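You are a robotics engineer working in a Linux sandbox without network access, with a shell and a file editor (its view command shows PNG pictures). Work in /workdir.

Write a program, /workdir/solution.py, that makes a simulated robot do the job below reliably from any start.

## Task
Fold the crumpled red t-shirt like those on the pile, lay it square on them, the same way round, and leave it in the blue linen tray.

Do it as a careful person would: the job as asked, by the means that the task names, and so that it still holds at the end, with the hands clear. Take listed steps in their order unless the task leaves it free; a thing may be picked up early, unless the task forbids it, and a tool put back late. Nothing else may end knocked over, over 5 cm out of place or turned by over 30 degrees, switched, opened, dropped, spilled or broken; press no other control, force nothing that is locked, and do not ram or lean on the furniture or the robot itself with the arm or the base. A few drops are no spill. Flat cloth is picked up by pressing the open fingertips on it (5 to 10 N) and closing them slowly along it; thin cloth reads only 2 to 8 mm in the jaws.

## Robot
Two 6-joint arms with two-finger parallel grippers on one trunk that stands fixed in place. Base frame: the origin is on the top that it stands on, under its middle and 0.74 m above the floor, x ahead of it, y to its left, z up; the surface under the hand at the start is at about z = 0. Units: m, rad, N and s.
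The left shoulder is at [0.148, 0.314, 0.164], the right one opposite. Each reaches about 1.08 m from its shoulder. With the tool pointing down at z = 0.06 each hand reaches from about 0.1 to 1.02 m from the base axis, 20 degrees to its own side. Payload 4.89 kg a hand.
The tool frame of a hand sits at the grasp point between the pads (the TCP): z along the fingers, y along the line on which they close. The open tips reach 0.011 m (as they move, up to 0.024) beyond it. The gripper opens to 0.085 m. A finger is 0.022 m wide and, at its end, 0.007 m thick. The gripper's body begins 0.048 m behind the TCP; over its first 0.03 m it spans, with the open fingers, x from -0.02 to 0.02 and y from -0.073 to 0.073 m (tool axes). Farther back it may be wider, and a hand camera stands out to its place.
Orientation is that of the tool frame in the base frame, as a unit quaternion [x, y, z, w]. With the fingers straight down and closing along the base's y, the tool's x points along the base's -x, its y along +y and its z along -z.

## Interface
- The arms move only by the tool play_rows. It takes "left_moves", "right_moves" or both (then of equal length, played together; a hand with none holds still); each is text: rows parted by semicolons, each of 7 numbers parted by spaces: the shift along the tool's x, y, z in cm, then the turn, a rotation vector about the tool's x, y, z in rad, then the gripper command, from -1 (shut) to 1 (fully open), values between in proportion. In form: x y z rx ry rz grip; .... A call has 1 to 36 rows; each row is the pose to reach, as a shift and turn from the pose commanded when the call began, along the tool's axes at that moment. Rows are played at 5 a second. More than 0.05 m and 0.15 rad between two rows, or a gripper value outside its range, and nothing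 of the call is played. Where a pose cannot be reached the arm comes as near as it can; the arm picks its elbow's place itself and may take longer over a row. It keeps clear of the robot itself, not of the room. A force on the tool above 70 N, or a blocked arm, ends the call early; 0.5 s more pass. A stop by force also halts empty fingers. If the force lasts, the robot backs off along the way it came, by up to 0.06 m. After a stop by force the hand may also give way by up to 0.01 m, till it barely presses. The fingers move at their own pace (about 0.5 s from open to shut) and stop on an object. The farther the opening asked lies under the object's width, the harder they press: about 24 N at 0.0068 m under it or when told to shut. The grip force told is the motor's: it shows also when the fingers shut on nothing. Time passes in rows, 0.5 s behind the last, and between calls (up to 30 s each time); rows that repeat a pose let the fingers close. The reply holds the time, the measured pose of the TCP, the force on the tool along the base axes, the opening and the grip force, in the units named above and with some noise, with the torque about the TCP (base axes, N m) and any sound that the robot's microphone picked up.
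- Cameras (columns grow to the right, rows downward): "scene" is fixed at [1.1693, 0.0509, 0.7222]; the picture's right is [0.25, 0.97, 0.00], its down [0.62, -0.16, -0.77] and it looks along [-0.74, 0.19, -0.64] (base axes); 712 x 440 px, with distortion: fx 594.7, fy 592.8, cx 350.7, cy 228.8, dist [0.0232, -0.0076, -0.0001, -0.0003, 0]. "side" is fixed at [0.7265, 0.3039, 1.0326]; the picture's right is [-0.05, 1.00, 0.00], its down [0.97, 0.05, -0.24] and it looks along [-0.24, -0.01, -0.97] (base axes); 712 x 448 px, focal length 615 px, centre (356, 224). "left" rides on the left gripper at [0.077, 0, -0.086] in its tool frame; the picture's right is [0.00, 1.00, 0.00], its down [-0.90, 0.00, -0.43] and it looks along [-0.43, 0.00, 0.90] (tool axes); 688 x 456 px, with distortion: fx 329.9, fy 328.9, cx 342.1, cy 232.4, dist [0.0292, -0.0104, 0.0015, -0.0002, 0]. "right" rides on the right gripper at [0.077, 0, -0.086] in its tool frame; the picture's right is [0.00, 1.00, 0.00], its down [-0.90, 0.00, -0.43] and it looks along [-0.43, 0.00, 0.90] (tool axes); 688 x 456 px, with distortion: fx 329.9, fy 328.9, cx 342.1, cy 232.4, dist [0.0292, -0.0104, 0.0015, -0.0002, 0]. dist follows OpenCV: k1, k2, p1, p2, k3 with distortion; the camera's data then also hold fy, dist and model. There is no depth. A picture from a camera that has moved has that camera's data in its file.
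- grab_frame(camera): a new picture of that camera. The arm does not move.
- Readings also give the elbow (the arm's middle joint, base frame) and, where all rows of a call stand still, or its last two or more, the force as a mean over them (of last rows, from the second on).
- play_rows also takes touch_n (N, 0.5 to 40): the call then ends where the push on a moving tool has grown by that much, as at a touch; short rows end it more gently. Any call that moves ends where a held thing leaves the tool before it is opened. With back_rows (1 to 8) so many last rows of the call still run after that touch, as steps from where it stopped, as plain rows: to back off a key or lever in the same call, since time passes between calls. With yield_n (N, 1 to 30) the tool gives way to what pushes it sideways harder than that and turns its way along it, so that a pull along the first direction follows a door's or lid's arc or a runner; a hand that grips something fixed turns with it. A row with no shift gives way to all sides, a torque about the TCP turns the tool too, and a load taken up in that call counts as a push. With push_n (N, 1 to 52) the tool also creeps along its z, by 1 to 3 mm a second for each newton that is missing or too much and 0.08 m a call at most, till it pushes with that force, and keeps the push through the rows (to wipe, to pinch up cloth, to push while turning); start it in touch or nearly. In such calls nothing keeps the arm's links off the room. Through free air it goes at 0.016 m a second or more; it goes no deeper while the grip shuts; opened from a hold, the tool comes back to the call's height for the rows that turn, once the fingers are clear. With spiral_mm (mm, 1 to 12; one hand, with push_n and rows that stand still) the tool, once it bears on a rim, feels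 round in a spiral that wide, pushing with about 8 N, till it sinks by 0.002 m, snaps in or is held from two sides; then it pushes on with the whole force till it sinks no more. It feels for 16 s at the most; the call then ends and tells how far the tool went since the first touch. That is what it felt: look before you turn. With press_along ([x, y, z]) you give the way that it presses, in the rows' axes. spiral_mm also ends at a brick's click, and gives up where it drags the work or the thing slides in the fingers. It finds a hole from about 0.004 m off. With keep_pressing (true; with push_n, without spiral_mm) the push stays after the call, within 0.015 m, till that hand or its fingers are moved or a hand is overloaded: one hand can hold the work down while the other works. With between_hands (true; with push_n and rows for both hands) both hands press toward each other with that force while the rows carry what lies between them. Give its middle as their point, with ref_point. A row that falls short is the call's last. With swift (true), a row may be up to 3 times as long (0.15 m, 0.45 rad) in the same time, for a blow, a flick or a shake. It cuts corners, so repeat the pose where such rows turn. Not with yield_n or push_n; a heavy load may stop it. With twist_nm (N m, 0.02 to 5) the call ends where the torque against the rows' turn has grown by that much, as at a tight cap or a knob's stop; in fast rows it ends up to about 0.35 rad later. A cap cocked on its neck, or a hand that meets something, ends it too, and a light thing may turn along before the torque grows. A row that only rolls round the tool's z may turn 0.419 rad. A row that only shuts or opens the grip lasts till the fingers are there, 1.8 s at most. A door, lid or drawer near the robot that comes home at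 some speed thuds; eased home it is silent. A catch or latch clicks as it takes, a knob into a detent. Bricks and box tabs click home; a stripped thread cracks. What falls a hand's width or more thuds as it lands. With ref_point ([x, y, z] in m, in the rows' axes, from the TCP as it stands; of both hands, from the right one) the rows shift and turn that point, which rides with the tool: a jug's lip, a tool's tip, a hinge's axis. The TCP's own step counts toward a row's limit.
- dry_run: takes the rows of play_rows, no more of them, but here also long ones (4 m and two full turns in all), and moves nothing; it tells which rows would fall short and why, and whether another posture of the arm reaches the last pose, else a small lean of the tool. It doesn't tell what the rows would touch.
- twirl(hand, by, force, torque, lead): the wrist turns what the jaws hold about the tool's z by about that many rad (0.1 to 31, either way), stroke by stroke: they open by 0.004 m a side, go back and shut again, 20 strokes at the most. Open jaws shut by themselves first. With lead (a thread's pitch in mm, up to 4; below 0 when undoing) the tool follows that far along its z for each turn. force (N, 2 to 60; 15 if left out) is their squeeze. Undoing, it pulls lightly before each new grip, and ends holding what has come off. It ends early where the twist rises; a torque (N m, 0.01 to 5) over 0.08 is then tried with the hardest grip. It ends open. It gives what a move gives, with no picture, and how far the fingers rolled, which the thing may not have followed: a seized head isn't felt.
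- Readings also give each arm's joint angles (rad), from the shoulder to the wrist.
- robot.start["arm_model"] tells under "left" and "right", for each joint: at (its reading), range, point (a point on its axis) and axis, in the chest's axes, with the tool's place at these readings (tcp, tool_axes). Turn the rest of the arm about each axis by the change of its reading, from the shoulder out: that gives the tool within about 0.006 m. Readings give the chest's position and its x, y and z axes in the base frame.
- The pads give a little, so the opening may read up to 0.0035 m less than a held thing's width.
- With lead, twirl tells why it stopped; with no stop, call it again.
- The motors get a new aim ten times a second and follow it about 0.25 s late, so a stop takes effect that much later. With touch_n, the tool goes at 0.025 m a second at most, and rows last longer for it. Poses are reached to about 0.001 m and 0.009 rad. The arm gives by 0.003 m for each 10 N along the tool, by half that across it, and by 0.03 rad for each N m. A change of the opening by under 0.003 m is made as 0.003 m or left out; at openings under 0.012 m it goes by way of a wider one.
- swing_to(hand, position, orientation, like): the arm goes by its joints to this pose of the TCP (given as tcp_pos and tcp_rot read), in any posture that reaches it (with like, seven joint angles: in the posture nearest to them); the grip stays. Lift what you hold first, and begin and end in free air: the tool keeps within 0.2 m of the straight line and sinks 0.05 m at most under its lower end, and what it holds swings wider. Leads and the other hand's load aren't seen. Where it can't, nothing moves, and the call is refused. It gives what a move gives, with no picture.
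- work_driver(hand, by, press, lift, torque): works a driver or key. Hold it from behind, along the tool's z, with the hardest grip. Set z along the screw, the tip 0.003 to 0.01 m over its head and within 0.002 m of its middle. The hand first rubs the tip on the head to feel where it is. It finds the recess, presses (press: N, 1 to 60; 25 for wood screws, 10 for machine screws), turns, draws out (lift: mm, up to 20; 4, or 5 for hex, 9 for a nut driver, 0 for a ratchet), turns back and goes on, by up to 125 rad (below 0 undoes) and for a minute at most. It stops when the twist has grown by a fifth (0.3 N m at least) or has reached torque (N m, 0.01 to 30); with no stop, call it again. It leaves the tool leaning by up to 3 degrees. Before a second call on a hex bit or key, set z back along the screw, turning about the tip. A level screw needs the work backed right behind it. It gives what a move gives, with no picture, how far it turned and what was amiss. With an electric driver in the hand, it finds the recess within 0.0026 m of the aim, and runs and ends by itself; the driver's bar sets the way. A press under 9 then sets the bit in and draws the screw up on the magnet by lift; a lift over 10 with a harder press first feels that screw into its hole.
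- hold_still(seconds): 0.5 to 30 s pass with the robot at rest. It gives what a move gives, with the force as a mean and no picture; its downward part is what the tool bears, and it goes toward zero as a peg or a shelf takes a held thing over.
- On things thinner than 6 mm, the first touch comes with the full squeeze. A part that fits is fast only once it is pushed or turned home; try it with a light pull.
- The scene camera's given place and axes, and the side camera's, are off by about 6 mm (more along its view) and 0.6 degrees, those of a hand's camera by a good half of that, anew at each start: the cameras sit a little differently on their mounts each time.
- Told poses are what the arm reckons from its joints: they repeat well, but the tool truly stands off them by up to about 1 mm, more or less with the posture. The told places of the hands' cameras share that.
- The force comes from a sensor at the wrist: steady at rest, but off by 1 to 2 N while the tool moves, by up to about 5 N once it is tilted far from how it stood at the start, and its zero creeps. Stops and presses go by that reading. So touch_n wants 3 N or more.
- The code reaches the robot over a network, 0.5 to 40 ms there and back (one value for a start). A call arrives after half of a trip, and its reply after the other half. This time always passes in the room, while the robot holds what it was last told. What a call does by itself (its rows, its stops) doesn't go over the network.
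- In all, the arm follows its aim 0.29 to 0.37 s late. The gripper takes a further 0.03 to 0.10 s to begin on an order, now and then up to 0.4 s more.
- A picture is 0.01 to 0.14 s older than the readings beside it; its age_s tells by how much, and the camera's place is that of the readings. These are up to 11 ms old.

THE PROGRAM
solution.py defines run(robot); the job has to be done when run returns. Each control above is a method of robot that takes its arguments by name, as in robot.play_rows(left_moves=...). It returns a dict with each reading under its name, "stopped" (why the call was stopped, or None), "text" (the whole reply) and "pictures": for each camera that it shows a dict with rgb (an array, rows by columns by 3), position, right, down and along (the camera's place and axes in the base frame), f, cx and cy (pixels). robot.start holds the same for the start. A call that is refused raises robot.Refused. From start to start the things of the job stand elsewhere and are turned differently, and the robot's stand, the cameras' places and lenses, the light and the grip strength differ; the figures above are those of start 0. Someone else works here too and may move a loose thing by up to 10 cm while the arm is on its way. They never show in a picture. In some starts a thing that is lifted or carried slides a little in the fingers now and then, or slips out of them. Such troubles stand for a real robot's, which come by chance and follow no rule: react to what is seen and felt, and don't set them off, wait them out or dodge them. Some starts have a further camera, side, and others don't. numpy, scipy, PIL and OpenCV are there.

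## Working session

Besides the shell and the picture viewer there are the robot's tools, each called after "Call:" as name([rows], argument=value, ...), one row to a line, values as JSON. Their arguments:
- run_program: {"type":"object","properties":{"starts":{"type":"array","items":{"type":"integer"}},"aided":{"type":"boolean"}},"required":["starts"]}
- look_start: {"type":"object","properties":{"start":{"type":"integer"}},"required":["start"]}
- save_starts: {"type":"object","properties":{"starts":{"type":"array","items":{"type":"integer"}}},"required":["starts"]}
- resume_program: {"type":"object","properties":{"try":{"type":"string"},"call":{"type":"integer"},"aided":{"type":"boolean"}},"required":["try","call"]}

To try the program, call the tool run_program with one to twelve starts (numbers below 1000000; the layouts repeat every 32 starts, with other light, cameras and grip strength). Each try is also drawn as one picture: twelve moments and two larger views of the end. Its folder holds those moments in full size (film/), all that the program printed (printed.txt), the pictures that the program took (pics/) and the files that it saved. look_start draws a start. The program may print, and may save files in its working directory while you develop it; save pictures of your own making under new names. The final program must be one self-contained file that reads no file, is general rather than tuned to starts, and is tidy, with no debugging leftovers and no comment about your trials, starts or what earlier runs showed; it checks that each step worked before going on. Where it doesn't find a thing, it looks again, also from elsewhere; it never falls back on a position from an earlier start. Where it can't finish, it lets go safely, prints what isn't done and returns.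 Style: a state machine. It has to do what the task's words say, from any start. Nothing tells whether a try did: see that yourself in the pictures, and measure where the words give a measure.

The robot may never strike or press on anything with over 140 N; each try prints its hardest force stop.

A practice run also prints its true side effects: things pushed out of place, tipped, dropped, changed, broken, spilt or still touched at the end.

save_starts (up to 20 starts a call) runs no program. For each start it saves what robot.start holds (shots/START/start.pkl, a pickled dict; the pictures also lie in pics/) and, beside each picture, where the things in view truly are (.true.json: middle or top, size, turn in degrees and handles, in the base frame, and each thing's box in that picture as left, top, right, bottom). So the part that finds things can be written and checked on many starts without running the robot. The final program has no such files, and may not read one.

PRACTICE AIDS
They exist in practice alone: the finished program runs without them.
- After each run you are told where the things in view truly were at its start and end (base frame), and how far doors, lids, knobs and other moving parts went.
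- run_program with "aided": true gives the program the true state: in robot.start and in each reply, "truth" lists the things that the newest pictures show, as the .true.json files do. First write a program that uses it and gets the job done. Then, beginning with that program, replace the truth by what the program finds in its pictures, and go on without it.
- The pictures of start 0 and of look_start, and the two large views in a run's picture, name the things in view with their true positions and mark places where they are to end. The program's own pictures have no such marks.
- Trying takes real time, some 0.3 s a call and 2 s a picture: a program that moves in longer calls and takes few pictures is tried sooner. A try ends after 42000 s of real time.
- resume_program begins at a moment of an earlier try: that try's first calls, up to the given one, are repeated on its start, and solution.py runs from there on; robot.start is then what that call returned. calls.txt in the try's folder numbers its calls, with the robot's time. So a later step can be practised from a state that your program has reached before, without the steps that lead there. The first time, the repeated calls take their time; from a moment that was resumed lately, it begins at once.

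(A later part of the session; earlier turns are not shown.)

```bash
cd /workdir; sed -n 520,960p src/c_job.py
```

```text
                             room=self.room.for_pushing())
                continue
            self.arms.follow(push)
            self.room.tray = tray.moved(shift)
        raise Trouble("the tray does not go where it is pushed")

    # ------------------------------------------------------------ what makes a place good for the next step

    def diagonal_goal(self, frames):
        """A doubled shirt should have each end of its fold, and the corner opposite, where the hands can take them."""
        sides = [(frames.world([0, y * self.span / 2]), frames.world([-0.42, y * 0.12])) for y in (-1, 1)]
        return sum(np.minimum(3 * ramp(self.room.free(far), 0.05, -0.05) + 2 * either_way((end, far)), 8)
                   for end, far in sides)

    def open_goal(self, frames, face_up):
        """A shirt that is only spread should lie where the hands can take it again and lay it on its face."""
        cost = np.full(len(frames.angle), 25.0)
        for corners, options in self.finals.items():
            if options:
                places = [frames.world(grasp_place((kind, -side if face_up else side))) for kind, side in corners]
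                grasp = 2 * effort(*places) + sum(ramp(self.room.free(place), 0.05, 0.015) for place in places)
                cost = np.minimum(cost, grasp + options[0].cost + HOLD_COSTS[hold_of(corners)])
        return cost + 8

    def flat_goal(self, frames, corners):
        """A shirt on its face should lie where a side can be folded in; a held shoulder lets its sleeve fall over."""
        costs = []
        for side in [side for side in (1, -1) if ("shoulder", side) not in corners]:
            places = np.array([grasp_place((kind, side)) for kind in ("hem", "sleeve")])
            starts, ends = (frames.world(p[:, None]) for p in (places, folded_places(places, side)))
            cost = either_way(starts, ends) + 2 * ramp(self.room.free(starts), 0.06, 0.012).sum(0)
            open_to = cost < np.inf
            cost[open_to] += self.fold_goal(Frame(frames.origin[open_to], frames.angle[open_to]), side)
            costs.append(cost)
        again = sum((length(frames.world(PRINT) - old.world(PRINT)) < 0.1) & (np.abs(wrap(frames.angle - old.angle)) < 0.3)
                    for old in self.tried)
        return np.min(costs, 0) + 0.7 * again ** 2

    def fold_goal(self, frames, side):
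        """A shirt with one side folded in should lie where its hem can be brought up and its crease be taken."""
        hem = hem_places(side)
        hem, ends = (frames.world(places[:, None]) for places in (hem, raised_places(hem)))
        top = frames.world(np.array([[SHIRT_LENGTH, 0.07], [SHIRT_LENGTH, -0.07], [SHOULDER, side * SIDE_FOLD],
                                     [SHOULDER, -side * SIDE_FOLD]])[:, None])
        cost = either_way(hem, ends) + 2 * ramp(self.room.free(hem), 0.08, 0.015).sum(0)
        return cost + 2 * ramp(self.room.free(top), 0.06, 0.0).sum(0) + self.docks(frames, side)[1].min(0)

    def docks(self, shirts, side):
        """Places for the tray, with the hands that take half folded shirts there, and the cost of each for each shirt."""
        rim = shirts.world(rim_points(folded_outline(side, WAIST), 0.12)[:, None])
        grasps, wrists = (shirts.world(usual_packet(side).grasps[:, None] + [0, side * out]) for out in (0.03, 0.1))
        ways, costs = [], []
        for hands, shift in itertools.product((HANDS, HANDS[::-1]), np.arange(0, 0.4, 0.03)):
            dock = self.home.moved([0, -shift])
            cost = sum(8 * reach_effort(hand, dock.world(points[hand]), points[hand][2])
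                       for _, points in pile_layout(hands, side, usual_packet(side)).stages for hand in HANDS) + 2 * shift + 0.5 * (shift > 0)
            if cost < np.inf or not ways:
                ways.append((dock, hands))
                costs.append(cost + effort(**dict(zip(hands, grasps)))
                             + 3 * ramp(outside_box(dock.local(rim), TRAY_HALF).min(0), 0.07, 0.01)
                             + 3 * ramp(outside_box(dock.local(wrists), TRAY_HALF).min(0), 0.06, 0.01))
        return ways, np.array(costs)

    def plan_drape(self, hands, pile, room):
        points = lifted(dict(zip(hands, self.shirt.world(self.packet.grasps))), 0.0)
        legs = partial(drape_legs, points, -self.side * self.shirt.y, pile_layout(hands, self.side, self.packet), pile)
        return self.first((0.45, 0.2, 0), legs, twists=(0, -0.25, 0.25, -0.45, 0.45), room=room)[1]

    def last_holds(self):
        """Options for laying the shirt on its face, by the corners that the left and the right hand hold."""
        holds = [corners for corners in itertools.permutations(CORNERS, 2) if hold_of(corners)]
        if self.cramped:
            return {corners: placements(creased_layout(corners), self.room, partial(self.fold_goal, side=corners[0][1]))
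                    for corners in holds if hold_of(corners) == ("hem", "shoulder")}
        return {corners: placements(flat_layout(corners), self.room, partial(self.flat_goal, corners=corners))
                for corners in holds}

    def berth(self):
        """Where the tray waits while the shirt is spread: at home, or beside the left arm's foot if room is short."""
        table = self.room.table
        x, y = table.local(BASES["left"]) + [0.06, 0.275]
        return table.world([x, max(y, table.local(self.home.origin)[1])]) if self.cramped else self.home.origin

    def tray_away(self):
        return np.abs(self.room.tray.local(self.berth())).max() > 0.07

    # ------------------------------------------------------------ states

    def survey(self):
        """Finds the table, the tray and the pile."""
        views = self.look_around(np.array([0.45, 0.05]), 0.72, 0.24)
        try:
            self.room.tray = find_tray(views)[0]
        except Unseen:
            views += self.look_around(np.array([0.3, 0.3])) + self.look_around(np.array([0.6, -0.2]))
            self.room.tray = find_tray(views)[0]
        above = self.see_tray()
        self.pile = find_pile(above, self.room.tray)
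        self.room.tray = self.home = Frame(self.room.tray.origin, wrap(2 * self.room.tray.angle, 2 * self.pile.angle) / 2)
        self.room.table, self.room.table_half = find_table(views + above, self.home)
        self.cramped = all(options[0].cost > 60 for options in self.last_holds().values() if options)
        self.restart = self.make_room
        self.cloth = Cloth(views + above, self.room)
        self.expected = self.cloth.centre
        return self.pull_out if self.cloth.area < 0.12 and not self.cramped else self.make_room

    def assess(self):
        """Looks how the shirt lies and chooses what to do with it."""
        try:
            cloth = self.see_cloth()
        except Unseen:
            return self.take_back
        laid, self.laid, self.trailings = self.laid, None, 0
        drawn = laid is not None and self.holds[-1] in HOLD_COSTS
        angles = [self.shirt.angle] if drawn else np.arange(12) * PI / 6
        self.shirt, likeness = cloth.match([OUTLINE] + [fallen(OUTLINE, side) for side in (1, -1) if drawn], angles) if cloth.area > 0.2 else (None, 0)
        if likeness > (0.7 if drawn else 0.8):
            self.shirt, misfit = cloth.align(self.shirt, BODY_RIM)
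            self.corners = {name: cloth.grasp_near(self.shirt.world(place), self.shirt.angle + way, 0.12)
                            for name, (place, way) in CORNERS.items()}
            if not cloth.face_up and not np.any(misfit > np.where(BODY_RIM[:, 0] > 0.5, 0.025, 0.085)):
                return self.fold_side
        else:
            self.corners = cloth.as_laid(laid) if laid is not None else {}
        return self.spread if len(self.corners) > 1 else self.pull_out

    def pull_out(self):
        """Pinches a tip of the heap and lifts it."""
        if self.cloth.area < 0.12:
            self.see_cloth(0.5, 0.13)
        tips = [(self.cloth.grasp_near(tip, way, 0.01), way) for tip, way in self.cloth.tips()]
        hems = [(place, bearing(place - self.cloth.centre)) for (kind, _), place in self.corners.items()
                if kind == "hem" and place is not None]
        choices = [(hem, "left") for hem in hems] + list(itertools.product(tips[self.misses % 3:] + tips, HANDS))
        choices = [(tip, hand) for tip, hand in choices if self.room.free(tip[0]) > 0.01]

        def legs(choice):
            (place, way), hand = choice
            return reach_steps(hand, place, way, 0.003), swing_steps(hand, [[*(place + self.cloth.centre) / 2, 0.3]], way)

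        (_, self.holder), (approach, rise) = self.first(choices, legs, twists=(0, -0.5, 0.5, -1, 1))
        self.arms.follow(approach)
        self.arms.pinch([self.holder])
        self.arms.follow(rise)
        return self.put_down if self.tray_away() else self.trail

    def trail(self):
        """Hangs the shirt from one hand and trails it on the table, so that its lowest corner ends farthest off."""
        hand = self.holder
        self.trailings += 1

        def legs(line):
            points = [[*line.world([x, 0]), z] for x, z in [(-0.08, 0.82), (0.3, 0.52), (0.6, 0.3), (0.7, 0.27)]]
            return [swing_steps(hand, points, bearing(line.world([0.3, 0]) - BASES[hand][:2]), 0.6)]

        self.line, (leg,) = self.first(trail_lines(hand, self.room), legs, twists=(0, -0.8, 0.8, PI / 2), loose=[hand])
        self.arms.follow(leg)
        return self.take_far_end

    def take_far_end(self):
        """Takes the trailing end with the free hand and stretches the shirt between the hands."""
        arms, hand = self.arms, OTHER[self.holder]
        held = {self.holder: arms.point(self.holder), hand: np.array([*self.see_far_end(), 0.003])}
        span = min(length(held["left"] - held["right"]) + 0.05, 0.74)
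        hopeful = span > 0.6 or self.trailings > 2
        down = [Step(step.speed, {hand: step.aims[hand]}) for step in descent(held)]
        hang = carry_steps(held, HANG_PLACE, spaced(HANG_PLACE, PI / 2, span if hopeful else 0.3, 0.62), 0)
        approach, hang = arms.plan(down, hang, twists=(0, -0.8, 0.8, PI / 2), loose=[self.holder])[1]
        arms.follow(approach)
        arms.pinch([hand])
        arms.follow(hang)
        if hopeful:
            self.span = self.stretch(0.82) - 0.025
            if self.span > DIAGONAL or self.trailings > 2:
                return self.lay_open
        return self.let_hang(hand)

    def let_hang(self, hand):
        """Leaves the shirt that both hands hold to one of them."""
        arms = self.arms
        line = arms.point("left") - arms.point("right")
        if length(line) > 0.33:
            arms.go(pair_step(CARRY, **spaced(HANG_PLACE, bearing(line), 0.3, 0.7)))
        arms.release([OTHER[hand]])
        self.holder = hand
        return self.trail

    def lay_open(self):
        """Lays the shirt down from the two corners by which it is stretched."""
        options = [option._replace(hold="diagonal") for layout in rough_layouts(self.span)
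                   for option in placements(layout, self.room, self.diagonal_goal)]
        points = {hand: self.arms.point(hand) for hand in HANDS}
        self.lay(*self.choose(options, partial(hanging_legs, points, HANG_PLACE)))
        return self.assess

    def spread(self):
        """Hangs the shirt from two corners, if it can so that it comes to lie on its face."""
        places = {name: p for name, p in self.corners.items() if p is not None and self.room.free(p) > 0.008}
        self.finals = self.last_holds()
        options = []
        for names, mirror in itertools.product(itertools.permutations(places, 2), (1, -1)):
            hold = hold_of(names)
            cost = effort(*(places[name] for name in names)) + HOLD_COSTS.get(hold, np.inf) + 2 * max(self.holds[-3:].count(hold) - 1, 0)
            if cost < np.inf:
                corners = tuple((kind, side * mirror) for kind, side in names)
                face_up = self.cloth.face_up == (mirror > 0)
                found = [] if face_up else self.finals.get(corners, [])
                if not found and not self.cramped:
                    found = placements(flat_layout(corners), self.room, partial(self.open_goal, face_up=face_up))
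                points = lifted(dict(zip(HANDS, (places[name] for name in names))), 0.003)
                options += [option._replace(cost=cost + option.cost + 0.3 * rank, hold=hold, points=points)
                            for rank, option in enumerate(found)]
        middle = np.clip(self.cloth.centre, HANG_PLACE - [0.06, 0.2], HANG_PLACE + 0.1)
        try:
            self.option, legs = self.choose(
                options, lambda option: [descent(option.points), *hanging_legs(option.points, middle, option, 0.04)],
                twists=(0, -0.7, 0.7, PI / 2))
        except NoWay:
            return self.pull_out
        self.arms.follow(legs[0])
        self.arms.pinch(HANDS)
        self.arms.follow(legs[1])
        return self.draw_flat

    def draw_flat(self):
        """Stretches the hanging shirt and draws it over the table until it lies flat."""
        ends = self.option.layout.stages[0][1]
        span = length(ends["left"] - ends["right"])
        taut = min(self.stretch(span + 0.04) - 0.015, span + 0.01)
        if taut < span - 0.11:
            return self.let_hang("left")
        options = [self.option._replace(layout=spanned(self.option.layout, width)) for width in (taut, taut - 0.025)]
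        self.lay(*self.first(options, lay_legs))
        self.tried.append(self.shirt)
        self.side = int(np.sign(self.option.layout.way))
        return self.fold_hem if self.cramped else self.assess

    def fold_side(self):
        """Folds one side in over the back, by its hem corner and its sleeve."""
        options = []
        for side in (1, -1):
            places = [self.corners[kind, side] for kind in ("hem", "sleeve")]
            if all(place is not None for place in places) and side * self.shirt.local(places[1])[1] > 0.29:
                shirt = self.cloth.straightened(self.shirt, side)
                places = shirt.local(places)
                cost = min(self.fold_goal(Frame([shirt.origin], np.array([shirt.angle])), side)[0], 99)
                options += self.fold_options(shirt, places, folded_places(places, side), (0.27, 0.012),
                                             folded_outline(side, 0), side, cost)
        try:
            self.side = self.turn_over(options).hold
        except NoWay:
            return self.spread
        return self.fold_hem

    def fold_hem(self):
        """Checks the folded side, and brings the hem up to the shoulders."""
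        cloth, side = self.see_cloth(), self.side
        outline = folded_outline(side, 0)
        shirt, likeness = cloth.match([outline, fallen(outline, -side)], [self.shirt.angle])
        self.shirt = shirt = cloth.squared(shirt, side, (0.06, 0.18, 0.3, 0.42, 0.54))
        self.corners = {name: cloth.grasp_near(shirt.world(place), shirt.angle + way, 0.12)
                        for name, (place, way) in CORNERS.items() if name[1] != side}
        if likeness < 0.85 or cloth.face_up or cloth.lettered:
            return self.spread
        places = hem_places(side)
        places[1, 1] = -side * min(cloth.edge(shirt, (0.07, 0), (0, -side)) - 0.025, 0.2)
        places[:, 0] = [0.12 - cloth.edge(shirt, (0.12, y), (-1, 0)) + INSET for y in places[:, 1]]
        try:
            self.turn_over(self.fold_options(shirt, places, raised_places(places), (0.3, 0.018),
                                             folded_outline(side, WAIST), "waist"))
        except NoWay:
            return self.spread
        self.hem, self.scoops = max(self.laid, key=lambda place: side * shirt.local(place)[1]), 0
        return self.measure

    def measure(self):
        """Checks the half folded shirt and finds the places to take it by."""
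        self.restart = self.make_room
        cloth, side = self.see_cloth(0.55, 0.13), self.side
        outline = folded_outline(side, WAIST)
        shirt, likeness = cloth.match([outline, fallen(outline, -side)], [self.shirt.angle])
        if likeness < 0.8:
            raise Trouble("the hem is not folded up neatly")
        angle = np.clip(self.shirt.angle, shirt.angle - 0.07, shirt.angle + 0.07)
        self.shirt = shirt = cloth.squared(Frame(shirt.world(PRINT), angle).moved(-PRINT), side, (0.35, 0.41, 0.47, 0.53, 0.59), 0.02)
        waists = [0.45 - cloth.edge(shirt, (0.45, side * y), (-1, 0)) for y in (0.1, -0.1)]
        grasps = [(x, side * (min(cloth.edge(shirt, (x, 0), (0, side)), SIDE_FOLD + 0.004) - BITE - 0.004 * self.scoops))
                  for x in (shirt.local(self.hem)[0] + 0.018 - 0.012 * self.scoops, waists[0] + 0.042)]
        self.packet = Packet(np.array(grasps), (SHIRT_LENGTH + np.mean(waists)) / 2,
                             cloth.edge(shirt, (waists[1] + 0.045, 0), (0, -side)))
        return self.fetch_tray

    def fetch_tray(self):
        """Brings the tray to a place where both hands can drape the shirt on its pile."""
        self.follow_tray()
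        ways, costs = self.docks(self.shirt, self.side)
        room = copy.copy(self.room)
        for k in np.argsort(costs[:, 0])[:min(np.isfinite(costs).sum(), 10)]:
            room.tray, self.carriers = ways[k]
            try:
                self.plan_drape(self.carriers, room.tray, room)
            except NoWay:
                continue
            self.pile = find_pile(self.move_tray(room.tray.origin), self.room.tray)
            return self.drape
        self.tried += [self.shirt] * 2
        raise NoWay("the arms cannot take the shirt to the pile")

    def drape(self):
        """Lifts the shirt by its folded side and lets it down on the pile in a zigzag that tucks the other side under."""
        arms = self.arms
        approach, peel, *legs = self.plan_drape(self.carriers, self.pile, self.room)
        self.scoops += 1
        if self.scoops < 3:
            self.restart = self.measure
        arms.follow(approach)
        arms.pinch(HANDS, -self.side * self.shirt.y, 4)
        arms.follow(peel)
        if self.scoops < 3 and (min(map(arms.gap, HANDS)) < FOUR_LAYERS or self.left_behind()):
            arms.follow(Leg(raised(peel.poses[::-1], [0.006]), peel.seconds[-1] - peel.seconds[::-1]))
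            arms.release()
            return self.measure
        self.restart = self.make_room
        self.lay(Option(0, Layout([], 0, PILE_OUTLINE), self.pile, "crease"), legs)
        self.drapes += 1
        self.restart = self.check
        return self.check

    def left_behind(self):
        """Whether cloth still lies where the shoulder was before the folded side was peeled off the table."""
        hand = self.carriers[0]
        plan = Plan([View(self.robot.grab_frame(camera=hand)["pictures"][hand], hand, self.arms)], 0.006)
        spot = self.shirt.world(inner_points(box([0.04, 0.02]), 0.005) + [0.56, self.side * 0.11])
        return sample(plan.red, spot).mean() > 0.5 * sample(plan.seen, spot).mean()

    def check(self):
        """Looks whether the shirt lies square on the pile; if not, and while there is time, it is folded anew."""
        flaws = packet_flaws(self.follow_tray(), self.pile)
        worst = max(flaws, key=flaws.get)
        if flaws[worst] < 0.9 + 0.1 * self.drapes:
            del self.undone["folded"]
        elif self.drapes == ROUNDS or self.late(ROUND):
            self.undone["folded"] = f"the shirt lies on the pile, but {worst}"
        else:
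            print(f"check: {worst}")
            self.restart = self.make_room
            return self.take_back
        return self.finish

    def take_back(self):
        """Feels for the shirt on the pile, pinches it and lifts it off."""
        arms = self.arms
        spots = np.roll([(-0.1, -0.08), (0.0, 0.0), (0.1, 0.08), (0.1, -0.08), (-0.1, 0.08)], -self.misses, 0)

        def legs(choice):
            place, hand = choice
            down = reach_steps(hand, place, self.pile.angle, PILE_TOP + 0.05)
            sink = Step(0.1, {hand: down[-1].aims[hand]._replace(point=[*place, PILE_TOP + 0.003])})
            return down, [sink], swing_steps(hand, [[*place, 0.3]], self.pile.angle)

        (_, hand), (approach, sink, rise) = self.first(itertools.product(self.pile.world(spots), HANDS), legs,
                                                       room=self.room.for_pushing())
        arms.follow(approach)
        arms.follow(sink, touch_n=4)
        arms.pinch([hand])
        arms.follow(rise)
        return self.put_down

    def put_down(self):
        """Lets the shirt down in a heap where the table has the most room."""
        arms = self.arms
        hand = max(arms.holding, key=lambda holder: arms.point(holder)[2])
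        if len(arms.holding) > 1:
            arms.release([OTHER[hand]])
        places = np.unique(PLACES.origin, axis=0)
        cost = reach_effort(hand, places, 0.6) + length(places - HANG_PLACE) - 20 * np.minimum(self.room.free(places), 0.25)

        def legs(choice):
            place, height = choice
            above = arms.point(hand)[:2] + 0.2 * (place - arms.point(hand)[:2])
            return [swing_steps(hand, [[*above, height], [*place, height], [*place, 0.14]], arms.pose[hand][YAW])]

        (self.expected, _), (leg,) = self.first(itertools.product(places[np.argsort(cost)[:40:8]], (0.72, 0.55, 0.4)), legs,
                                                twists=(0, -0.8, 0.8, PI / 2), loose=[hand])
        arms.follow(leg)
        arms.release([hand])
        return self.restart

    def make_room(self):
        """Pushes the tray out of the way of the spreading."""
        if self.tray_away():
            self.follow_tray()
            self.move_tray(self.berth(), 0.07)
        return self.assess

    def finish(self):
        """Puts the tray back and takes the hands away."""
        self.restart = self.finish
        if self.home is not None and length(self.room.tray.origin - self.home.origin) > 0.022:
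            self.undone["tray"] = "the tray is not back in its place"
            self.move_tray(self.home.origin)
        self.undone.pop("tray", None)
        self.arms.go(Step(FAST, {hand: rest_aim(hand) for hand in HANDS}), period=2 * PI)

    def recover(self):
        """Goes on with the shirt if one hand still holds it aloft; otherwise lets go and begins again with a look."""
        arms = self.arms
        self.laid = None
        aloft = [hand for hand in arms.holding if arms.point(hand)[2] > 0.15]
        if not aloft or self.misses > PATIENCE:
            arms.release()
            return self.restart
        if len(aloft) > 1 or self.trailings > 3 or self.tray_away():
            return self.put_down
        self.holder = aloft[0]
        arms.release([OTHER[self.holder]])
        return self.trail

    def step(self, state):
        """Runs a state and returns the next one, or nothing once the job has ended."""
        beginnings = self.survey, self.make_room, self.assess, self.spread, self.take_back
        if state in beginnings and (self.late(ENDING) or self.misses >= PATIENCE):
            return self.finish
        try:
            return state()
        except Exception as trouble:
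            print(f"{state.__name__}: {trouble}")
            self.misses += 1
            return self.recover if self.misses < PATIENCE + 5 else None


def run(robot):
    job = Job(robot)
    state = job.survey
    while state:
        state = job.step(state)
    print("not done: " + "; ".join(job.undone.values()) if job.undone else "the shirt lies folded on the pile")
```

```bash
cd /workdir; cat src/b_eyes.py
```

```text
# ---------------------------------------------------------------- seeing

CELL = 0.0025
CORNER = np.array([-0.4, -0.85])
GRID = CORNER + CELL * np.stack(np.meshgrid(np.arange(620), np.arange(760), indexing="ij"), -1).astype(np.float32)
FINGER = np.array([[x, y, z] for x in (-0.017, 0.017)
                   for y, z in [(0.038, 0.016), (0.06, 0.016), (0.03, -0.05), (0.09, -0.025), (0.09, -0.05)]])


def project(picture, points):
    offset = points - np.float32(picture["position"])
    x, y, depth = (offset @ np.float32(picture[axis]) for axis in ("right", "down", "along"))
    x, y = x / np.maximum(depth, 1e-3), y / np.maximum(depth, 1e-3)
    k1, k2, p1, p2, k3 = np.float32(picture.get("dist", [0] * 5))
    r2 = np.minimum(x * x + y * y, 3)
    gain = 1 + r2 * (k1 + r2 * (k2 + r2 * k3))
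    x, y = (x * gain + np.clip(2 * p1 * x * y + p2 * (r2 + 2 * x * x), -0.1, 0.1),
            y * gain + np.clip(2 * p2 * x * y + p1 * (r2 + 2 * y * y), -0.1, 0.1))
    return np.stack([picture["f"] * x + picture["cx"], picture.get("fy", picture["f"]) * y + picture["cy"]], -1), depth


def sample(image, points, blank=0):
    """Values of a map of the table at points."""
    cells = ((np.asarray(points) - CORNER) / CELL).astype(np.float32)
    rows = cells.reshape(-1, cells.shape[-2] if cells.ndim > 1 else 1, 2)
    values = cv2.remap(image.astype(np.float32, copy=False), rows[..., 1], rows[..., 0], cv2.INTER_LINEAR,
                       borderValue=blank)
    return values.reshape(cells.shape[:-1])


def disc(radius):
    size = 2 * round(radius / CELL) + 1
    return cv2.getStructuringElement(cv2.MORPH_ELLIPSE, (size, size))


def morph(mask, operation, radius):
    return cv2.morphologyEx(mask.astype(np.uint8), operation, disc(radius)) > 0


def distance_to(mask):
    return cv2.distanceTransform((~mask).astype(np.uint8), cv2.DIST_L2, 5) * CELL


def signed_distance(outline):
    """A map of how far inside an outline each place is."""
    mask = np.zeros(GRID.shape[:2], np.uint8)
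    cv2.fillPoly(mask, [((outline - CORNER) / CELL)[:, ::-1].round().astype(np.int32)], 1)
    return distance_to(mask == 0) - distance_to(mask > 0)


def largest(mask):
    """The largest patch of a mask, with its holes filled."""
    patch = np.zeros(mask.shape, np.uint8)
    rings, _ = cv2.findContours(mask.astype(np.uint8), cv2.RETR_EXTERNAL, cv2.CHAIN_APPROX_NONE)
    if rings:
        cv2.drawContours(patch, [max(rings, key=cv2.contourArea)], 0, 1, -1)
    return patch > 0


def area(mask):
    return mask.sum() * CELL ** 2


def box(half):
    return np.array([[1, 1], [-1, 1], [-1, -1], [1, -1]]) * half


def inner_points(outline, step):
    """A lattice of points that fills an outline."""
    low, high = outline.min(0), outline.max(0)
    counts = np.ceil((high - low) / step)
    axes = [a + (np.arange(n) + 0.5) / n * (b - a) for a, b, n in zip(low, high, counts)]
    ring = outline.astype(np.float32)
    return np.array([p for p in itertools.product(*axes) if cv2.pointPolygonTest(ring, p, False) > 0])


def rim_points(outline, step):
    """Points all along an outline."""
    return np.vstack([np.linspace(a, b, math.ceil(length(b - a) / step), endpoint=False)
                      for a, b in zip(outline, np.roll(outline, -1, 0))])


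def cover_points(outline):
    return np.vstack([inner_points(outline, 0.07), rim_points(outline, 0.05)])


def fit(points, evidence, guesses, blur=0.006):
    """The frame, at or near one of the guesses, in which the points gather the most evidence."""
    coarse, fine = (cv2.GaussianBlur(evidence.astype(np.float32), (0, 0), width / CELL) for width in (0.02, blur))

    def descend(image, start, reach):
        return minimize(lambda p: -sample(image, Frame(p[:2], p[2]).world(points)).mean(), start, method="Nelder-Mead",
                        options=dict(initial_simplex=start + reach * np.diag([1, 1, 3, 0])[:, :3],
                                     xatol=reach / 30, fatol=1, maxfev=150))

    rough = sorted((descend(coarse, np.r_[g.origin, g.angle], 0.04) for g in guesses), key=lambda r: r.fun)
    best = min((descend(fine, r.x, 0.012) for r in rough[:3]), key=lambda r: r.fun)
    return Frame(best.x[:2], best.x[2])


class View:
    """A hand camera's picture in colours relative to the table's, and the part that the robot leaves clear."""

    def __init__(self, picture, hand, arms):
        self.picture = picture
        rgb = cv2.GaussianBlur(picture["rgb"].astype(np.float32), (0, 0), 0.7)
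        clear = np.ones(rgb.shape[:2], np.uint8)
        for arm in HANDS:
            spheres = arm_shape(arm, arms.pose[arm][None])[0][0][:-10 if arm == hand else None]
            pixels, depth = project(picture, spheres)
            for (u, v), z, radius in zip(pixels, depth, RADII):
                if z > 0.07:
                    stretch = math.hypot(picture["f"], u - picture["cx"], v - picture["cy"])
                    if stretch < 2.2 * picture["f"]:
                        cv2.circle(clear, (int(u), int(v)), int(stretch * (radius + 0.012) / z), 0, -1)
        turn = attitude(arms.pose[hand][None])[0]
        for side in (1, -1):
            corners = arms.point(hand) + turn.apply(FINGER * [1, side, 1] - FINGERTIP * UP)
            cv2.fillConvexPoly(clear, cv2.convexHull(project(picture, corners)[0].astype(np.int32)), 0)
        pixels = rgb[clear > 0][::7]
        low, high = np.percentile(pixels.min(1), [80, 95])
        white = pixels[(pixels.min(1) >= low) & (pixels.min(1) <= high)].mean(0)
        self.layers = np.dstack([rgb / white, clear]).astype(np.float32)

    def from_above(self, height):
        pixels, depth = project(self.picture, np.dstack([GRID, np.full(GRID.shape[:2], height, np.float32)]))
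        layers = cv2.remap(self.layers, pixels.astype(np.float32), None, cv2.INTER_LINEAR)
        return layers[..., :3], (layers[..., 3] > 0.99) & (depth > 0.05)


class Plan:
    """What some views show of a level plane, as maps."""

    def __init__(self, views, height):
        shape = GRID.shape[:2]
        self.seen, self.blue, self.yellow, unlike = (np.zeros(shape, bool) for _ in range(4))
        self.light = np.zeros(shape, np.float32)
        for view in views:
            colour, clear = view.from_above(height)
            r, g, b = np.moveaxis(colour, -1, 0)
            self.seen |= clear
            self.blue |= clear & (b - r > 0.35 * b + 0.03) & (b > 1.2 * g)
            yellow = clear & (r - b > 0.4 * r + 0.1) & (g > 0.68 * r)
            self.yellow |= yellow
            unlike |= clear & ~yellow & (r - (g + b) / 2 < 0.22 * r + 0.015)
            self.light = np.maximum(self.light, colour.min(-1) * clear)
        self.red = morph(self.seen & ~unlike, cv2.MORPH_OPEN, 0.003)
        self.yellow = morph(self.yellow, cv2.MORPH_OPEN, 0.005)


def find_tray(views, last=None):
    """The tray's frame: blue along its rim, red inside and nothing of either around it."""
    plan = Plan(views, TRAY_RIM)
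    rim = plan.blue & (distance_to(plan.red) < 0.04) & (distance_to(plan.light > 0.6) < 0.04)
    patch = largest(morph(rim, cv2.MORPH_DILATE, 0.04)) & rim
    if area(patch) < (0.003 if last is None else 0.0002):
        raise Unseen("the tray is not in sight")
    near = np.minimum(distance_to(patch), distance_to(plan.yellow & (distance_to(patch) < 0.25))) < 0.2
    if last is not None:
        near |= outside_box(last.local(GRID), TRAY_HALF) < 0.02
    pile = plan.red & near
    evidence = 2.0 * (plan.blue | plan.yellow) + 0.3 * pile - (plan.seen & ~plan.blue & ~pile)
    guesses = [Frame(GRID[mask].mean(0), angle) for mask in (patch, pile, plan.yellow & near) if mask.any()
               for angle in np.arange(4) * PI / 4]
    if last is not None:
        guesses = [last] + [guess for guess in guesses if length(guess.origin - last.origin) < 0.13]
    tray = fit(inner_points(box(TRAY_HALF), 0.008), evidence, guesses, 0.004)
    return tray, sample(plan.seen, tray.world(inner_points(box(TRAY_HALF + 0.02), 0.02))).mean()


def tray_strays(views, room):
    """Whether the tray's rim shows beside the place where it was last seen."""
    beside = np.abs(room.off_tray(GRID) - 0.075) < 0.055
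    return area(Plan(views, TRAY_RIM).blue & beside & (room.free(GRID) > 0.01)) > 0.0006


def find_pile(views, tray):
    """The frame of the pile's top shirt, whose x points away from the collar."""
    plan = Plan(views, PILE_TOP)
    top = largest(plan.red & (outside_box(tray.local(GRID), TRAY_HALF) < 0.02))
    points = inner_points(PILE_OUTLINE, 0.006)
    return fit(points, 2.0 * top - plan.seen, [tray, Frame(tray.origin, tray.angle + PI)], 0.004)


def packet_flaws(views, pile):
    """How the shirt on the pile differs from those under it, each as a share of what is allowed."""
    plan = Plan(views, PILE_TOP + 0.012)
    local = pile.local(GRID)
    outside = outside_box(local, PILE_HALF)
    top = largest(morph(plan.red & (outside < 0.06), cv2.MORPH_OPEN, 0.005))
    mark = plan.yellow & top
    if not 0.6 < area(mark) / PRINT_AREA < 1.4:
        return {"print hidden": np.inf}
    along, across = np.abs(local[mark].mean(0) - PILE_PRINT)
    return {"sticking out": outside[top].max() / 0.019, "off the middle": across / 0.026, "too far along": along / 0.028}


def find_table(views, tray):
    """The table's frame and half size, from the straight lines where its pale top ends."""
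    plan = Plan(views, 0.0)
    light = cv2.GaussianBlur(plan.light, (0, 0), 1.5)
    slope = np.dstack(np.gradient(light))
    plain = morph(plan.seen & ~plan.red & ~plan.blue, cv2.MORPH_ERODE, 0.012)
    edge = plain & (length(slope) > 0.022) & (light > 0.5) & (outside_box(tray.local(GRID), TRAY_HALF) > 0.005)
    points, outward, weight = GRID[edge], bearing(-slope[edge]), length(slope[edge])
    pale = GRID[largest(morph(light > 0.65, cv2.MORPH_OPEN, 0.02))]
    best = (-1,)
    for angle in tray.angle + np.arange(-0.3, 0.3, 0.01):
        score, limits = 0, []
        for normal in angle + np.arange(4) * PI / 2:
            facing = np.abs(wrap(outward - normal)) < 0.35
            least = max(tray.origin @ unit(normal) + 0.14, *(base[:2] @ unit(normal) + 0.04 for base in BASES.values()))
            votes, bins = np.histogram(points[facing] @ unit(normal), np.arange(least, 1.2, 0.004),
                                       weights=weight[facing])
            votes = np.convolve(votes, [1, 2, 1], "same")
            score += votes.max()
            limits.append(bins[votes.argmax()] + 0.002 if votes.max() > 15 else None)
        best = max(best, (score, angle, limits))
    _, angle, limits = best
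    far, left, near, right = (limit or np.percentile(pale @ unit(angle + k * PI / 2), 99.5)
                              for k, limit in enumerate(limits))
    return Frame([0, 0], angle).moved([(far - near) / 2, (left - right) / 2]), np.array([far + near, left + right]) / 2


def symmetric(half):
    return np.vstack([half, np.flip(half, 0) * [1, -1]])


# The flat shirt: x from the hem toward the collar, y to the left of that.
HALF_OUTLINE = np.array([(0, 0.233), (0.406, 0.24), (0.387, 0.292), (0.503, 0.375), (0.603, 0.208), (0.65, 0.075),
                         (0.632, 0.03)])
OUTLINE = symmetric(HALF_OUTLINE)
COVER = cover_points(OUTLINE)
INSIDE = signed_distance(OUTLINE)
SHIRT_LENGTH, SHOULDER, SIDE_FOLD = OUTLINE[:, 0].max(), 0.63, 0.128
PILE_OUTLINE = symmetric(np.array([PILE_HALF, (-0.15, 0.143), (-0.186, 0.073), (-0.172, 0.03)]))
# The points to take the shirt by, by kind and side: the place and the way that it faces.
CORNERS = {(kind, side): (place * np.array([1, side]), side * way) for side in (1, -1) for kind, place, way in
           [("hem", HALF_OUTLINE[0], 0.75 * PI), ("sleeve", HALF_OUTLINE[3], 0.435 * PI), ("shoulder", (0.585, 0.238), 0.54)]}
BODY_RIM = np.array([(x, y) for x, y in rim_points(OUTLINE, 0.05) if x < 0.37 or abs(y) < 0.17])
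PRINT, PILE_PRINT, PRINT_AREA = np.array([0.465, 0.0]), np.array([0.012, 0.0]), 0.0028
COLLAR = np.array([0.636, 0.0])
INSET = 0.02
HOLDS = [place - INSET * unit(bearing(place - COVER.mean(0))) for place in rim_points(OUTLINE, 0.035)]


def folded_outline(side, hem):
    """The outline with one side folded in, from the collar to a line across the body."""
    rest = OUTLINE[5:] * [1, side]
    rest[-1, 0] = hem
    return np.vstack([[(hem, side * SIDE_FOLD), (SHOULDER, side * SIDE_FOLD)], rest])


def fallen(outline, side):
    """An outline whose sleeve on one side has fallen over."""
    return outline[side * outline[:, 1] < 0.25]


def grasp_place(corner):
    place, way = CORNERS[corner]
    return place - INSET * unit(way)


class Cloth:
    """The loose shirt as it lies on the table."""

    def __init__(self, views, room):
        plan = Plan(views, 0.006)
        self.bare = (room.on_table(GRID) > 0.005) & (room.off_tray(GRID) > 0.01)
        self.known = plan.seen & self.bare
        red = morph(plan.red & (room.on_table(GRID) > -0.02) & (room.off_tray(GRID) > 0.01), cv2.MORPH_CLOSE, 0.003)
        self.mask = largest(red)
        self.area = area(self.mask)
        if self.area < 0.004:
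            raise Unseen("the shirt is not in sight")
        self.print = plan.yellow & self.mask
        self.face_up = area(self.print) > 0.001
        self.lettered = area(morph(self.mask, cv2.MORPH_ERODE, 0.04) & ~plan.red & (plan.light > 0.45)) > 0.00015
        self.centre = GRID[self.mask].mean(0)
        self.clear = self.known & ~self.mask
        self.hidden = area(morph(self.mask, cv2.MORPH_DILATE, 0.01) & self.bare & ~plan.seen)
        rim = self.mask & ~morph(self.mask, cv2.MORPH_ERODE, CELL) & (distance_to(self.clear) < 0.006)
        self.rim = GRID[rim].astype(float)
        self.evidence = 1.0 * self.mask - self.clear

    def match(self, outlines, angles):
        """The frame in which one of some outlines covers the cloth best, and their intersection over union."""
        found = []
        for outline in outlines:
            points = inner_points(outline, 0.01)
            middle = points.mean(0)
            frame = fit(points - middle, self.evidence, [Frame(self.centre, angle) for angle in angles]).moved(-middle)
            size = cv2.contourArea(outline.astype(np.float32))
            both, bare = (sample(mask, frame.world(points)).mean() * size for mask in (self.mask, self.clear))
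            found.append((frame, both / (area(self.mask & self.known) + bare)))
        return max(found, key=lambda pair: pair[1])

    def align(self, frame, points):
        """The frame near a given one that puts the collar and the sides on the cloth's rim, and how far points are from it."""
        distance = np.abs(distance_to(self.mask) - distance_to(~self.mask))
        middle = PRINT
        frame = fit(BODY_RIM[BODY_RIM[:, 0] > 0.1] - middle, np.exp(-distance / 0.015) * self.known, [frame.moved(middle)], CELL).moved(-middle)
        places = frame.world(points)
        return frame, np.where(sample(self.known, places) > 0.5, sample(distance, places), np.nan)

    def doubled(self, ends):
        """Fits a shirt that is doubled along a line near the ends that it was held by.

        Returns the intersection over union, that line's frame on the flat shirt and on the table, and
        how much of each layer is gathered in pleats along it.
        """
        line = Frame(ends.mean(0), bearing(ends[1] - ends[0]))
        line = Frame(line.origin, line.angle + PI * (line.local(self.centre)[1] < 0))
        points = GRID[::5, ::5][(self.mask | self.clear & (distance_to(self.mask) < 0.2))[::5, ::5]]
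        mask = sample(self.mask, points) > 0.5

        def frames(held, change):
            return (Frame(held.world([0, change[0]]), held.angle + change[1]),
                    Frame(line.world(change[2:4]), line.angle + change[4]), abs(change[5]))

        def misfit(change, held):
            held, fold, pleats = frames(held, change)
            local = fold.local(points)
            depth = np.maximum(*(sample(INSIDE, held.world((local + [0, pleats]) * [1, flip]), -1) for flip in (1, -1)))
            cover = np.clip(0.5 + np.minimum(depth, local[:, 1]) / 0.03, 0, 1)
            return (3 * np.sum((change * [1, 0.3, 1, 0.5, 0.3, 0.7]) ** 2)
                    - cover[mask].sum() / (mask.sum() + cover[~mask].sum()))

        start, span = np.array([0, 0, 0, -0.02, 0, 0.05]), min(length(ends[1] - ends[0]), 0.75)
        holds = [Frame((p + q) / 2, bearing(q - p)) for p, q in itertools.permutations(HOLDS, 2)
                 if p[1] > 0 and abs(length(q - p) - span) < 0.035]
        simplex = start + np.diag([0.03, 0.08, 0.03, 0.03, 0.08, 0.04, 0])[:, :6]
        fits = [(minimize(misfit, start, (held,), "Nelder-Mead", options=dict(initial_simplex=simplex, maxfev=170)), held)
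                for held in sorted(holds, key=lambda held: misfit(start, held))[:8]]
        if not fits:
            return 0, None, None, 0
        best, held = min(fits, key=lambda pair: pair[0].fun)
        return (-best.fun, *frames(held, best.x))

    def as_laid(self, ends):
        """Places for the fingers on the corners that lie open after the shirt was laid down doubled."""
        likeness, held, fold, pleats = self.doubled(ends)
        if likeness < 0.72:
            return {}
        mirror = int(np.sign(held.local(PRINT)[1]))
        grasps = {}
        for (kind, side), (place, way) in CORNERS.items():
            x, y = held.local(place)
            point = fold.world([x, max(abs(y) - pleats, 0)])
            if abs(y) > pleats + 0.05 and sample(INSIDE, held.world([x, -y]), -1) < -0.02:
                grasps[kind, side * mirror] = self.grasp_near(point, fold.angle + np.sign(y) * (way - held.angle), 0.09)
            elif length(ends - point).min() < 0.1:
                end = ends[length(ends - point).argmin()]
                grasps[kind, side * mirror] = self.grasp_near(end, bearing(end - ends.mean(0)), 0.09)
        return grasps

    def grasp_near(self, place, way, radius=0.06):
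        """A place for the fingers just inside the cloth's point that sticks out that way near a place."""
        near = self.rim[length(self.rim - place) < radius]
        if not len(near):
            return None
        tip = near[((near - place) @ unit(way) - 0.25 * length(near - place)).argmax()]
        inward = GRID[self.mask & (length(GRID - tip) < 0.04)].mean(0) - tip
        return tip + INSET * inward / length(inward)

    def tips(self):
        """Points of the outline with the way that they point, those that stick out the most first."""
        core = morph(self.mask, cv2.MORPH_OPEN, 0.0225)
        height = sample(distance_to(core if core.any() else self.mask) * (distance_to(self.print) > 0.06), self.rim)
        found = []
        for k in np.argsort(-height):
            if all(length(self.rim[k] - place) > 0.06 for place, _ in found):
                inward = GRID[self.mask & (length(GRID - self.rim[k]) < 0.04)].mean(0) - self.rim[k]
                found.append((self.rim[k], bearing(-inward)))
            if len(found) == 6:
                break
        return found

    def edge(self, frame, start, way):
        """How far the cloth goes from a point of a frame along a direction of it, over a strip some centimetres wide."""
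        along = np.arange(0, 0.5, CELL / 2)
        across = np.array([-way[1], way[0]]) * np.linspace(-0.015, 0.015, 5)[:, None, None]
        inside = sample(self.mask, frame.world(np.add(start, along[:, None] * way + across))) > 0.5
        return np.median(along[inside.argmin(1)])

    def straightened(self, frame, side):
        """The frame, turned about the collar, in which one side of the flat shirt is as far out as it should be."""
        excess = self.edge(frame, (0.3, 0), (0, side)) - HALF_OUTLINE[0, 1]
        return Frame(frame.world(COLLAR), frame.angle - side * math.atan2(excess, COLLAR[0] - 0.3)).moved(-COLLAR)

    def squared(self, frame, side, stations, turn=0.3):
        """The frame, turned from a given one by so much at most, that fits a folded side's crease and the collar's top."""
        edges = [self.edge(frame, (x, 0), (0, side)) for x in stations]
        slope = np.clip(np.polyfit(stations, edges, 1)[0], -turn, turn)
        width = np.median(edges - slope * np.array(stations))
        frame = Frame(frame.world([0, side * (width - SIDE_FOLD)]), frame.angle + side * math.atan(slope))
        top = 0.55 + max(self.edge(frame, (0.55, y), (1, 0)) for y in (0.08, 0.06, -0.06, -0.08))
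        return frame.moved([top - SHIRT_LENGTH, 0])
```

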